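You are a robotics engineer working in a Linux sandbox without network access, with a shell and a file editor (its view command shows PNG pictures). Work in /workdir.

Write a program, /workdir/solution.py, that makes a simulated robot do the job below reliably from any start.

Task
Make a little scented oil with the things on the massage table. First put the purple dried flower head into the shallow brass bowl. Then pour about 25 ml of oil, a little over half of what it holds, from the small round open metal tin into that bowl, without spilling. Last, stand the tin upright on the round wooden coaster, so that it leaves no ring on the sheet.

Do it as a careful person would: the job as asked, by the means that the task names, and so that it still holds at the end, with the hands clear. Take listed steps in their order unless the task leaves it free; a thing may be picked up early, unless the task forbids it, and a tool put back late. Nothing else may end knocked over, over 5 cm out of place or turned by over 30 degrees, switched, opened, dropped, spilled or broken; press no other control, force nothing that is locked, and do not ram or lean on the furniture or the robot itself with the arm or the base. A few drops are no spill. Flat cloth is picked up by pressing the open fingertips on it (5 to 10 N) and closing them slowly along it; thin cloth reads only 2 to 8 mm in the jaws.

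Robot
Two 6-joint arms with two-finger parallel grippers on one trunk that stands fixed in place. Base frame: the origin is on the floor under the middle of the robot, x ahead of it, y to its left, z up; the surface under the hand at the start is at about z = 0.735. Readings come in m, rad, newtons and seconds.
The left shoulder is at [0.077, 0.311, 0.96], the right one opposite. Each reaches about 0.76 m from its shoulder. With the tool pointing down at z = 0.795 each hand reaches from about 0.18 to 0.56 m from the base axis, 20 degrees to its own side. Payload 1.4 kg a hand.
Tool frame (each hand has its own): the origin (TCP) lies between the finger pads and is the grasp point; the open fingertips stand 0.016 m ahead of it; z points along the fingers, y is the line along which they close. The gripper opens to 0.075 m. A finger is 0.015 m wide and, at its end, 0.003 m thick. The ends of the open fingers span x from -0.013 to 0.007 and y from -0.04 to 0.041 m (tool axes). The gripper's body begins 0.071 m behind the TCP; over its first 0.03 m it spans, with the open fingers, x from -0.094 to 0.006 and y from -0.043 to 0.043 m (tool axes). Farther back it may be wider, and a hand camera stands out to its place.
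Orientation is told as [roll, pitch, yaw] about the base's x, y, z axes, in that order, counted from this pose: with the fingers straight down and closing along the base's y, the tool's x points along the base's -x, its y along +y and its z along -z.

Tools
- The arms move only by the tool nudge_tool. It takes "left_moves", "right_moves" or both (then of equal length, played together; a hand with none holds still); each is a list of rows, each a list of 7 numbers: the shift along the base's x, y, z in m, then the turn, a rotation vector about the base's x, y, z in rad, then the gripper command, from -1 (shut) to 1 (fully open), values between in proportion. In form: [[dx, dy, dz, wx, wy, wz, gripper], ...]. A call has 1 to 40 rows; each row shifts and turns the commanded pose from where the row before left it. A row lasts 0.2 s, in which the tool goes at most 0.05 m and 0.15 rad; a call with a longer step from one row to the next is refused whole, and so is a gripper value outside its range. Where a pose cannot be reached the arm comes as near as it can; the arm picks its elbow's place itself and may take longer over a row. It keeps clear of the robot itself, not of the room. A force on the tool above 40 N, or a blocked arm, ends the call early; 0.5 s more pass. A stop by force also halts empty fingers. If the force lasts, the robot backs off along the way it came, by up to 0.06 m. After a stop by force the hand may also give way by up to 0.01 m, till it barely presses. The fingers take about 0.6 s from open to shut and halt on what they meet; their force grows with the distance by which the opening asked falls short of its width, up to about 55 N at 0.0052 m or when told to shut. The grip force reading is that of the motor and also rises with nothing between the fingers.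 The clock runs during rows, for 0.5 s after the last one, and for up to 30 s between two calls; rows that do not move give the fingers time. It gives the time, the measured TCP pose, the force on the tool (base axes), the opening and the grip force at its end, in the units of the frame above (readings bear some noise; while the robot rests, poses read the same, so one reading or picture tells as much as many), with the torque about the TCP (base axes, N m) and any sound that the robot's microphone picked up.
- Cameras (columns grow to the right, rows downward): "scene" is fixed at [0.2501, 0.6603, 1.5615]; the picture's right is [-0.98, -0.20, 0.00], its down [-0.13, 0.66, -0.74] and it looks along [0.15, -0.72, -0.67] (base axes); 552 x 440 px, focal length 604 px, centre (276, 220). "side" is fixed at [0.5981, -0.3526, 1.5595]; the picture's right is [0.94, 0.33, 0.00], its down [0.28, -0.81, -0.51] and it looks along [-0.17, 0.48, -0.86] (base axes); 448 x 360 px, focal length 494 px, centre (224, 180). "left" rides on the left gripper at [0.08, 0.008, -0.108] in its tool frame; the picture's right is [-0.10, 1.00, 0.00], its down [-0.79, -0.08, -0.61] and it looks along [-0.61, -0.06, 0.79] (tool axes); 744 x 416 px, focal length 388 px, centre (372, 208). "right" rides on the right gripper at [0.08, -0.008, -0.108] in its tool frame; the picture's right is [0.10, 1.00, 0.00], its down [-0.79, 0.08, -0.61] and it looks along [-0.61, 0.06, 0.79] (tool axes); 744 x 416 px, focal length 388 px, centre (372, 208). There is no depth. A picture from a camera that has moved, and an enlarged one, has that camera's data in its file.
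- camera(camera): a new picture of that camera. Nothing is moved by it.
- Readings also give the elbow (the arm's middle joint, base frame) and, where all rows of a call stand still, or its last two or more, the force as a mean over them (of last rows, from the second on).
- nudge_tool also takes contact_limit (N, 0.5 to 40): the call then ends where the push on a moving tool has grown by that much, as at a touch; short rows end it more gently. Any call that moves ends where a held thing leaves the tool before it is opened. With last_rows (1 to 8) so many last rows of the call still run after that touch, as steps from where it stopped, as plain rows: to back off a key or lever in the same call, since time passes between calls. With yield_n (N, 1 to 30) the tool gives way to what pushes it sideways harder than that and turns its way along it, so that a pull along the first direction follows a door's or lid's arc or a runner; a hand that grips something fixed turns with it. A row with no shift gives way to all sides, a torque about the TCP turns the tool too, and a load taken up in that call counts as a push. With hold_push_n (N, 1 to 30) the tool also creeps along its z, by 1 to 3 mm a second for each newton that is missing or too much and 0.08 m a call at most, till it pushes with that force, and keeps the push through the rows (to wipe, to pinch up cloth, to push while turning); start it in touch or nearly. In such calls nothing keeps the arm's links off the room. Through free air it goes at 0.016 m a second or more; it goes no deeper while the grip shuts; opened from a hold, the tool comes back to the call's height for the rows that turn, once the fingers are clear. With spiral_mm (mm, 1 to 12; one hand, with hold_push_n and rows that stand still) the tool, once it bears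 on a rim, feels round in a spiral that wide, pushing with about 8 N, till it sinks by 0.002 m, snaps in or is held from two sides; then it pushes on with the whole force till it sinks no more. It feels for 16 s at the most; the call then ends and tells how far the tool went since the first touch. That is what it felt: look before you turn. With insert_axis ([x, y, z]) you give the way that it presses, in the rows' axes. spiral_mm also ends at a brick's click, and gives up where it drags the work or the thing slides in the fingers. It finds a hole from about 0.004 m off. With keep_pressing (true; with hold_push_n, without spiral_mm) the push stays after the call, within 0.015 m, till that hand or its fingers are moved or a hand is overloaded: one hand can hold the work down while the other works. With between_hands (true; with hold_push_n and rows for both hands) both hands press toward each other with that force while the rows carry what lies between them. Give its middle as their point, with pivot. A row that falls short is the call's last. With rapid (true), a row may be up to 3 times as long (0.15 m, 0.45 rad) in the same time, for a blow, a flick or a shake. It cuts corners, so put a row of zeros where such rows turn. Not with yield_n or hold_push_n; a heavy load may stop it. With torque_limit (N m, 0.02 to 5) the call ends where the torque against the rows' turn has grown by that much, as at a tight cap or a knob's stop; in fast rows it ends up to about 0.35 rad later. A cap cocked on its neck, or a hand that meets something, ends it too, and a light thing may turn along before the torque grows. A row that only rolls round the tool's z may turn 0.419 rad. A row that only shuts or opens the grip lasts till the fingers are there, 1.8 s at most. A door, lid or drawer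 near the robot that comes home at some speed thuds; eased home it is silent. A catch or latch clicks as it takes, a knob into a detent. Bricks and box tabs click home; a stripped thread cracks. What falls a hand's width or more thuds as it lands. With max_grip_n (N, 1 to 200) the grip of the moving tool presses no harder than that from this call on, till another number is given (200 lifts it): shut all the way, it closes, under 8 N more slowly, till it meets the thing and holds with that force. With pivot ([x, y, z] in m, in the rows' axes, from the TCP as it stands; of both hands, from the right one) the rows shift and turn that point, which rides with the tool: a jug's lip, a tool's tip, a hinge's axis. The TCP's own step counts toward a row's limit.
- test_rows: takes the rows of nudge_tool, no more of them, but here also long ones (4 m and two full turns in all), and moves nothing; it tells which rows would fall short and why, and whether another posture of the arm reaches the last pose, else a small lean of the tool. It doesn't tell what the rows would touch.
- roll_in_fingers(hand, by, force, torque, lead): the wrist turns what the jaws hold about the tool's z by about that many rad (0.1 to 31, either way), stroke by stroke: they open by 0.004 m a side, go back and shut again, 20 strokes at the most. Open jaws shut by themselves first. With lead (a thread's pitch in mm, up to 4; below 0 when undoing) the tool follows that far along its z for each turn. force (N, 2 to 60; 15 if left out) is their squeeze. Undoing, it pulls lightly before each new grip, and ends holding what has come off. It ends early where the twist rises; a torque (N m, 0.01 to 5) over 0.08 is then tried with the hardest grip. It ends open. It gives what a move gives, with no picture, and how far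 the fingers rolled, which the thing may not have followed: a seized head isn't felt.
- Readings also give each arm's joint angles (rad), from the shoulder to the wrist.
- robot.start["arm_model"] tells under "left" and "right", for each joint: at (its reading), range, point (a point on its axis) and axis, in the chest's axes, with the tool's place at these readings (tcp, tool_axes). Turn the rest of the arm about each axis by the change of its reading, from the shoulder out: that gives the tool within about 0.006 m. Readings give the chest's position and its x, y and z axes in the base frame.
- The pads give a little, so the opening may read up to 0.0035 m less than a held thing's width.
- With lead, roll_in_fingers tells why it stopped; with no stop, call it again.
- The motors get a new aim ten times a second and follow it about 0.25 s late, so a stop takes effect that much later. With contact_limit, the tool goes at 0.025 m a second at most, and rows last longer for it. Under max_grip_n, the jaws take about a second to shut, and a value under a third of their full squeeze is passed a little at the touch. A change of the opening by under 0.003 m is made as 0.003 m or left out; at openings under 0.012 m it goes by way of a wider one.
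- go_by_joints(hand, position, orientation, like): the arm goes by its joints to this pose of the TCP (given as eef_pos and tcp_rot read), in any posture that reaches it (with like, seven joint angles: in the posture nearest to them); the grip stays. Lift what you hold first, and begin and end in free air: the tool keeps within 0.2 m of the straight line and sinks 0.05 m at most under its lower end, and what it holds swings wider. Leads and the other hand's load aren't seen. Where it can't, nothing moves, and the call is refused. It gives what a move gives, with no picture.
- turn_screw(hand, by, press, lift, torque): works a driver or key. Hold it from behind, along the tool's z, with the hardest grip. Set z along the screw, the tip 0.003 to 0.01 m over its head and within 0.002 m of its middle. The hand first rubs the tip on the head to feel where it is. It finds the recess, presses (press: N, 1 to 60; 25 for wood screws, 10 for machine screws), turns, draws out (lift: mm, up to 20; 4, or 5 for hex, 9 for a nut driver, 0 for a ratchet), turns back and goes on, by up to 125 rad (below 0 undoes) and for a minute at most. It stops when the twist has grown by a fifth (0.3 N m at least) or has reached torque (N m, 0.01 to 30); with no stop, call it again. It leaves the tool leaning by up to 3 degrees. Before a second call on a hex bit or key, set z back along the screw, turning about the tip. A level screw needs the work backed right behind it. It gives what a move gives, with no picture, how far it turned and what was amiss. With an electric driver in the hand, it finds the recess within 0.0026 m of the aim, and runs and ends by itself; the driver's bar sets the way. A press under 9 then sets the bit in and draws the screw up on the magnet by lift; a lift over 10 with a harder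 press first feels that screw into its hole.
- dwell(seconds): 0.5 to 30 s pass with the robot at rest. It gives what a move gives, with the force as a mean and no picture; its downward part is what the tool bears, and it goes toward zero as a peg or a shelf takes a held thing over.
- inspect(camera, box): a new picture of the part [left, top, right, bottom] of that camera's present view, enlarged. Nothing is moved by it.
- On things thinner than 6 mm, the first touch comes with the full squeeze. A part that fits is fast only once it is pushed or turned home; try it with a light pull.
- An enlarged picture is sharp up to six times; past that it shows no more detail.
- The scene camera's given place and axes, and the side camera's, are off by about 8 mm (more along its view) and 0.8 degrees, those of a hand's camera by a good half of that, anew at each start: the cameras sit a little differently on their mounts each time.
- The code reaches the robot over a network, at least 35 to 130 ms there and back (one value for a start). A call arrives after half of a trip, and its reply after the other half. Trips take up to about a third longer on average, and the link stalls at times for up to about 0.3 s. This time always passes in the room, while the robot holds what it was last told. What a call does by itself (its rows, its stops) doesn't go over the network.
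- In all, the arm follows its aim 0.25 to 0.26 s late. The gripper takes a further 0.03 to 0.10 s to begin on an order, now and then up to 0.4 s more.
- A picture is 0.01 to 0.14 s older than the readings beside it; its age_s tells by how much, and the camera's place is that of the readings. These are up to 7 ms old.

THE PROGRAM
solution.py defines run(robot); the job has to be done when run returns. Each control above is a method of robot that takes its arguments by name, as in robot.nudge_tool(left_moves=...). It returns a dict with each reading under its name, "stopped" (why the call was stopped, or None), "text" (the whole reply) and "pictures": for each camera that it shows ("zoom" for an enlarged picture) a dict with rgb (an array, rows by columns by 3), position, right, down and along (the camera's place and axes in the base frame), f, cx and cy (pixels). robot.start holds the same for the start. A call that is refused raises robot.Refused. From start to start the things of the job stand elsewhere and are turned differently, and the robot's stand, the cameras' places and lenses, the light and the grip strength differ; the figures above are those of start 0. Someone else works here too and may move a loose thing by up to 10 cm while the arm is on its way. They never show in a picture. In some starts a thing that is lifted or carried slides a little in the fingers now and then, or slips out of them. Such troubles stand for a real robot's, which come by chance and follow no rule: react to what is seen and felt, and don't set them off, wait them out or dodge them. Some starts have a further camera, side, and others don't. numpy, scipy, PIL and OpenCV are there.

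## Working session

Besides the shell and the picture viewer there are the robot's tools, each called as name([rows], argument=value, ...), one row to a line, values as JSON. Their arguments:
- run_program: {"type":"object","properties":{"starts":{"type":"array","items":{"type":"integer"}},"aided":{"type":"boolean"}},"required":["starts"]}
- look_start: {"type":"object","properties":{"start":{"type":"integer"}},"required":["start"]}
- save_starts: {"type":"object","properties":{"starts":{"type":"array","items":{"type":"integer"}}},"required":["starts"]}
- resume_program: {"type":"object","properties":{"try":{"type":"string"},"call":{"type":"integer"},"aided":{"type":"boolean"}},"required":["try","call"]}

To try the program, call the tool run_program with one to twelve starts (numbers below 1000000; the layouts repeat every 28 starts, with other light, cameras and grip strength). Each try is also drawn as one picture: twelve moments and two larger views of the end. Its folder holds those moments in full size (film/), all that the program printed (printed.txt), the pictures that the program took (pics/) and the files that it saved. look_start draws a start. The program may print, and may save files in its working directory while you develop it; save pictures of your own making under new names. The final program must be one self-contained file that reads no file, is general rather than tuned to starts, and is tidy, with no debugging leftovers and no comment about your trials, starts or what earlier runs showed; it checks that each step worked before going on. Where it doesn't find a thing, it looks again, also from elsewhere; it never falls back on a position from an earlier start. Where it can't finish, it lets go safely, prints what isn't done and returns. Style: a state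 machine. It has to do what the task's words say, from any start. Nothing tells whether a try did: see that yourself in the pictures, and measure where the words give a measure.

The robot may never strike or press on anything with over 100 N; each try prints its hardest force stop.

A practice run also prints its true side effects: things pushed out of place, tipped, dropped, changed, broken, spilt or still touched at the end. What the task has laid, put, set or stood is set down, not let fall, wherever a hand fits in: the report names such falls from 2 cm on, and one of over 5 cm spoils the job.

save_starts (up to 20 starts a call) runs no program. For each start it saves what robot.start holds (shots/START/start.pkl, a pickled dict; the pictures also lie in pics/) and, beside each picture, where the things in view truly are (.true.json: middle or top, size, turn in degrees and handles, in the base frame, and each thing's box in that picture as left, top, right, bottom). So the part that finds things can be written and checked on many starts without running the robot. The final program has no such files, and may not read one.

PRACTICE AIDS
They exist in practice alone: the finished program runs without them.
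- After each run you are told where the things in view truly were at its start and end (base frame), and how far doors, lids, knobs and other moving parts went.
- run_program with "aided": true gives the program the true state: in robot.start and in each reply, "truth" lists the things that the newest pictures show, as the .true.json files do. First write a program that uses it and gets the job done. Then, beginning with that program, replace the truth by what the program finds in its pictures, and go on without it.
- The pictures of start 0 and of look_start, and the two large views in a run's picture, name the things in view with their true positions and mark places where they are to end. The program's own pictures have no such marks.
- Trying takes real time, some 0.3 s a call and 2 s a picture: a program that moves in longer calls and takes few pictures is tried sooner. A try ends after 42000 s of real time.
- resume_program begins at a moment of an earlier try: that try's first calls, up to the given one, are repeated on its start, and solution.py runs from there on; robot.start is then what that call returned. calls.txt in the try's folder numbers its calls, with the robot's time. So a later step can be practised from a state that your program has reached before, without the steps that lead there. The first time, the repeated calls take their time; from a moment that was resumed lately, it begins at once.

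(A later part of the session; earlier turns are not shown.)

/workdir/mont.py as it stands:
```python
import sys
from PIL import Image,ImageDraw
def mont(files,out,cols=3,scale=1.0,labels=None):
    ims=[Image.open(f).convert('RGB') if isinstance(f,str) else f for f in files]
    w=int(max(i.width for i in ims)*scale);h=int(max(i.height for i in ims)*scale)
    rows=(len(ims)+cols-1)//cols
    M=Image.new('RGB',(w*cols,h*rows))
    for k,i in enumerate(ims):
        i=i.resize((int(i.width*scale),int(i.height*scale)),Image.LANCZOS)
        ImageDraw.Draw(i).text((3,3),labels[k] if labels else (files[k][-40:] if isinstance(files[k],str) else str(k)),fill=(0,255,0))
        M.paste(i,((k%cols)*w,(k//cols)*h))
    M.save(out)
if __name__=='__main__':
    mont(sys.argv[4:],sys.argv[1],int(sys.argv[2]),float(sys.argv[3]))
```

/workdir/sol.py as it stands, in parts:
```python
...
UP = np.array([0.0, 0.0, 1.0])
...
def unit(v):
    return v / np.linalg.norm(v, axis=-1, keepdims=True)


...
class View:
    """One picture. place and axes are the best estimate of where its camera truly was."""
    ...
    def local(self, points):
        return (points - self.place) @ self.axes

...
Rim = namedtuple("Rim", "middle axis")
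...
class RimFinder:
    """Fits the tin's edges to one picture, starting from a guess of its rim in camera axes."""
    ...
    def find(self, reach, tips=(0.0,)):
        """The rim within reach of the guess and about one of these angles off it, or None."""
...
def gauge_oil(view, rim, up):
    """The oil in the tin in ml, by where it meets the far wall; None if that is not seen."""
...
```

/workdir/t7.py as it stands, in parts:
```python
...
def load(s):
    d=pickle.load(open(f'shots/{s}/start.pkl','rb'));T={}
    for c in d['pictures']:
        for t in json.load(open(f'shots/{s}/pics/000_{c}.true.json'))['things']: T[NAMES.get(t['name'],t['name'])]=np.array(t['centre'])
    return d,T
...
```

View /workdir/runs/070_start26/film.png

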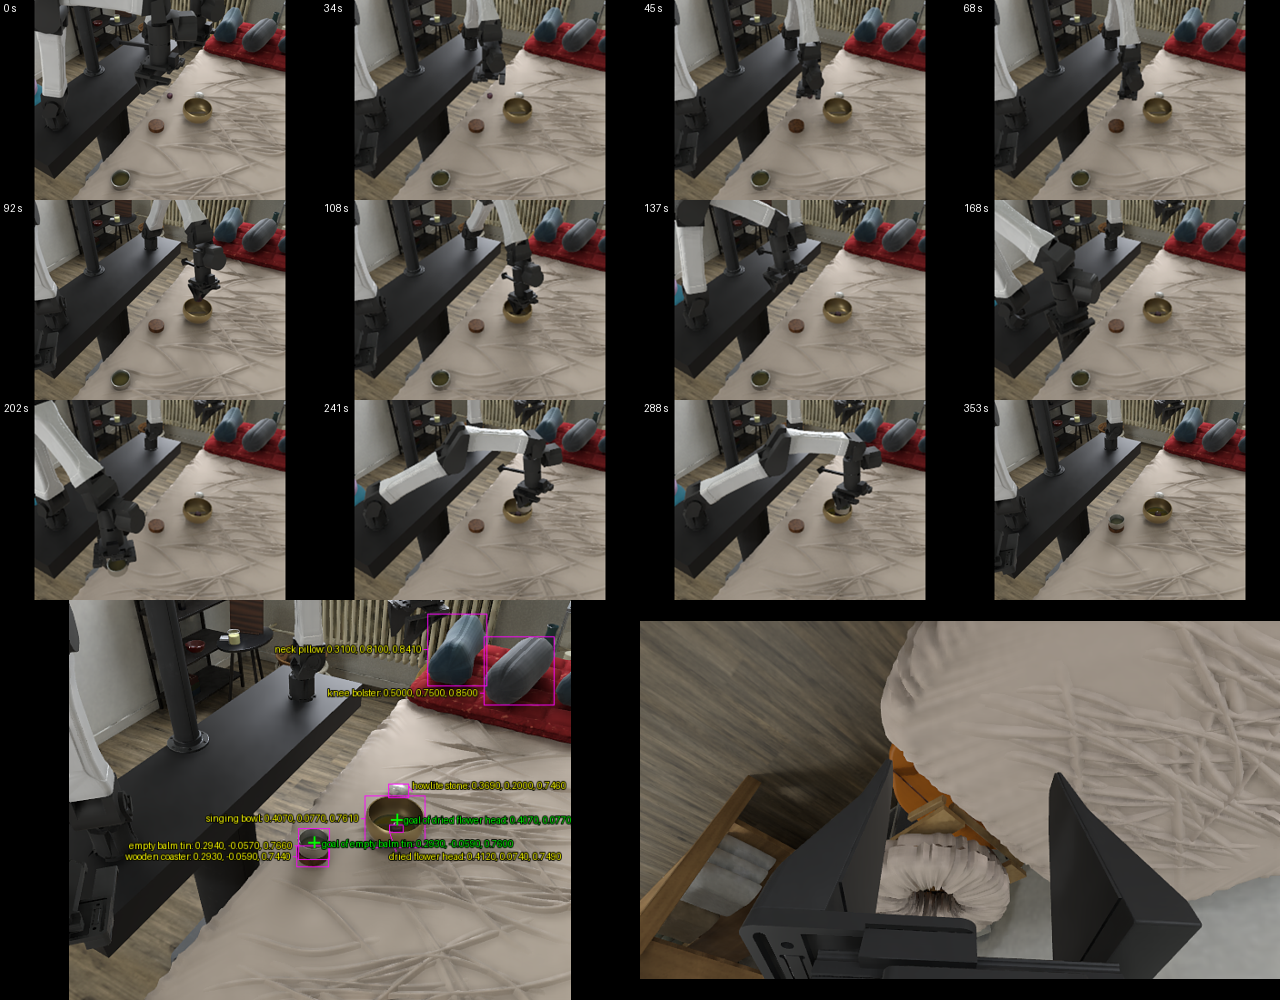

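View /workdir/runs/070_start27/film.png

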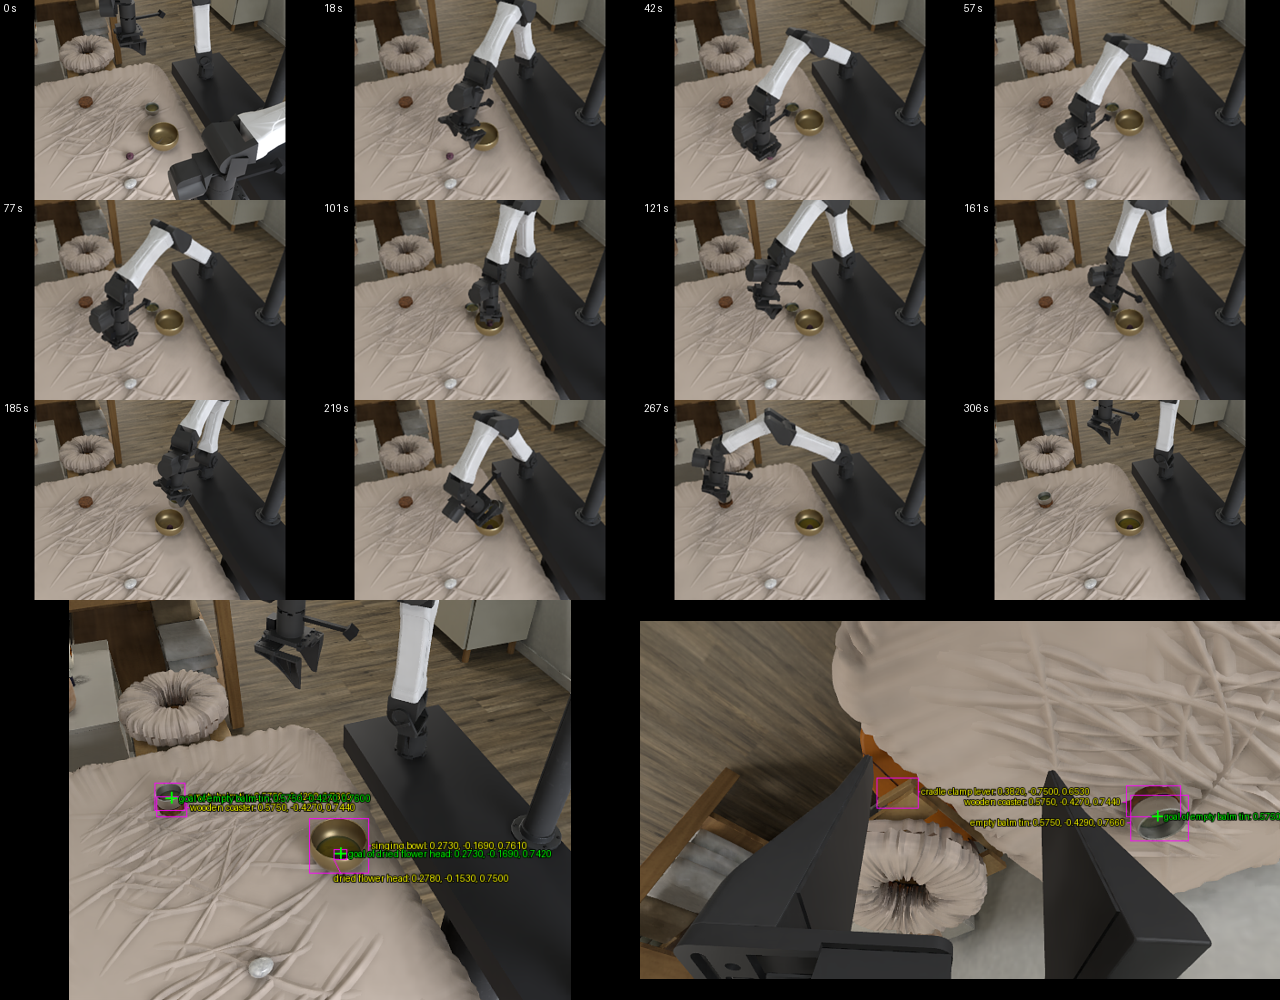

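```bash
cd /workdir && cat > t14.py <<'E'
import json,glob,numpy as np
from PIL import Image
from sol import *
from mont import mont
T={18:([.349,-.319],[.635,-.277]),19:([.342,-.108],[.568,-.034]),20:([.494,-.257],[.569,-.11]),21:([.513,-.468],[.621,-.153]),22:([.339,-.366],[.732,-.218]),
23:([.372,-.261],[.604,-.113]),24:([.458,-.249],[.697,-.063]),25:([.478,-.405],[.694,-.261]),26:([.314,-.321],[.294,-.057]),27:([.31,-.282],[.575,-.429])}
ims=[];labs=[]
for s,(a,b) in T.items():
    out=[[],[]];Z=sorted(glob.glob(f'runs/070_start{s}/pics/*zoom.png'))
    for n,f in enumerate(Z):
        p=json.load(open(f[:-3]+'json'));p['rgb']=np.array(Image.open(f).convert('RGB'));v=View('x',p)
        for i,c in enumerate((np.array(a+[.761]),np.array(b+[.779]))):
            if (i==1)!=(n>=len(Z)-3): continue
            m=v.local(c);ray=unit(np.append((v.size/2-v.centre)/v.f,1))*np.linalg.norm(m)
            if m[2]<.1 or np.linalg.norm(ray-m)>.025: continue
            rim=RimFinder(v,Rim(ray,UP@v.axes)).find(.01,(-.06,0,.06))
            ml=rim and unit(rim.middle)@rim.axis<-.4 and gauge_oil(v,rim,rim.axis)
            if ml: out[i].append((ml,f))
    m=[np.median([x[0] for x in o]) if o else np.nan for o in out]
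    print(s,'before %.1f (n=%d)'%(m[0],len(out[0])),'after',[round(float(x[0]),1) for x in out[1]],'poured %.1f'%(m[0]-m[1]))
    for o,t in zip(out,('before','after')):
        f=(o[len(o)//2] if t=='before' else o[-1])[1] if o else Z[-1]
        ims.append(Image.open(f).convert('RGB').resize((220,220)));labs.append(f'{s} {t}')
mont(ims,'m1.png',8,1,labs)
E
python3 t14.py; P=runs/070_start25/pics; python3 mont.py m2.png 3 0.6 $(ls $P/*.png | tail -6); ls $P/*.png | tail -8
```

```text
18 before 30.6 (n=14) after [6.1, 6.1] poured 24.5
19 before 30.8 (n=13) after [5.9, 6.1] poured 24.8
20 before 30.6 (n=13) after [0.7, 5.4] poured 27.5
21 before 30.8 (n=13) after [6.1, 6.1] poured 24.7
22 before 30.6 (n=13) after [5.7, 5.7] poured 24.9
23 before 30.8 (n=16) after [5.7, 5.7] poured 25.1
24 before 30.6 (n=9) after [8.2, 6.3] poured 23.3
25 before 30.6 (n=11) after [6.1, 5.9, 6.3] poured 24.5
26 before 30.6 (n=16) after [6.1, 5.7] poured 24.7
27 before 30.8 (n=16) after [7.0, 6.3, 6.6] poured 24.2
runs/070_start25/pics/271_scene.png
runs/070_start25/pics/272_zoom.png
runs/070_start25/pics/273_side.png
runs/070_start25/pics/274_zoom.png
runs/070_start25/pics/276_right.png
runs/070_start25/pics/277_zoom.png
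runs/070_start25/pics/279_right.png
runs/070_start25/pics/280_zoom.png
```

View /workdir/m1.png

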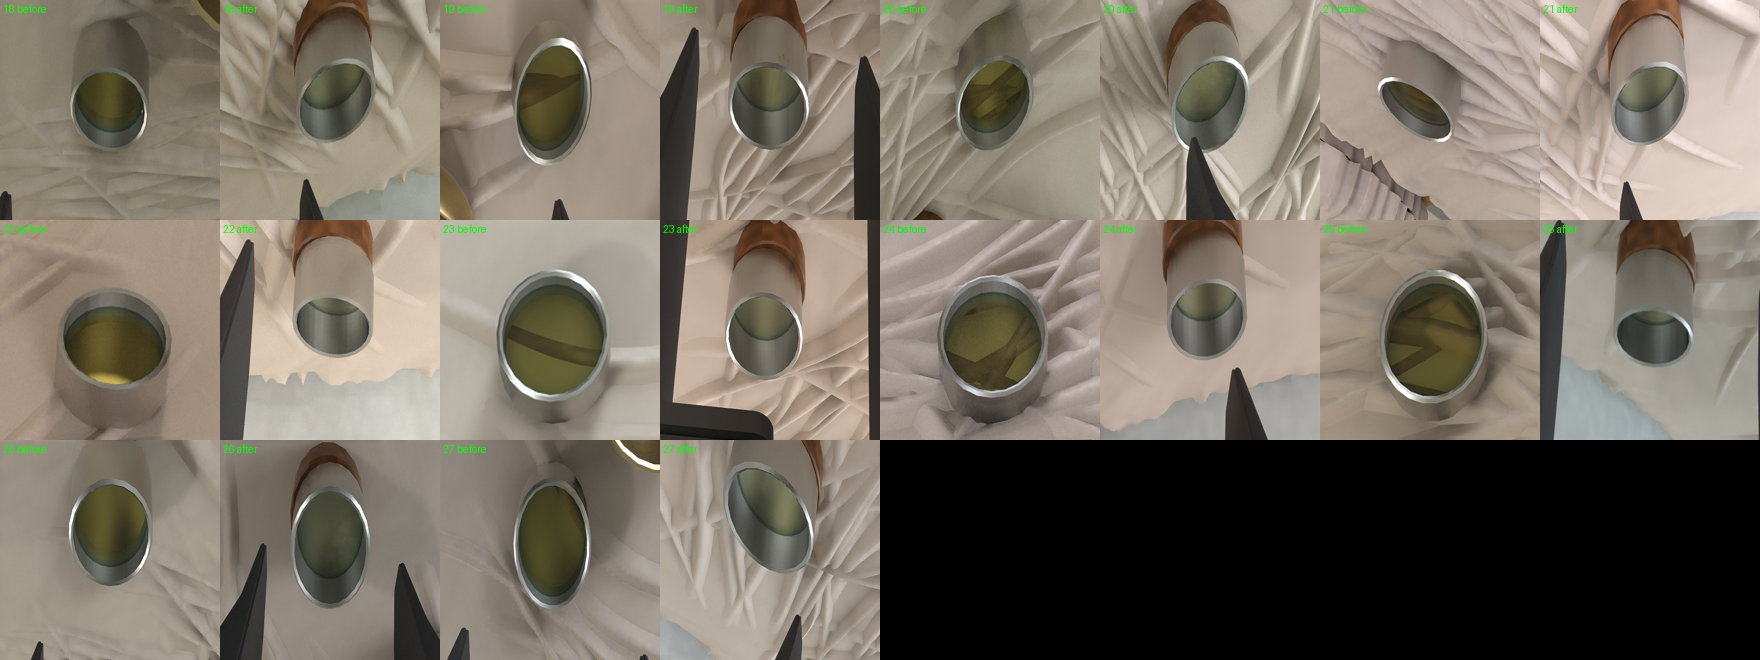

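View /workdir/m2.png

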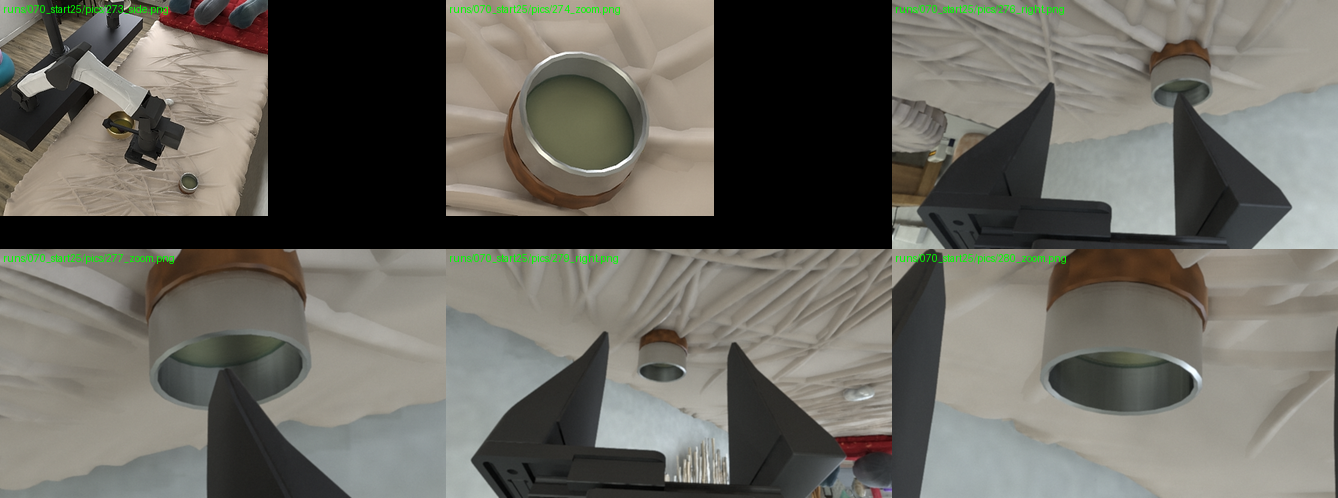

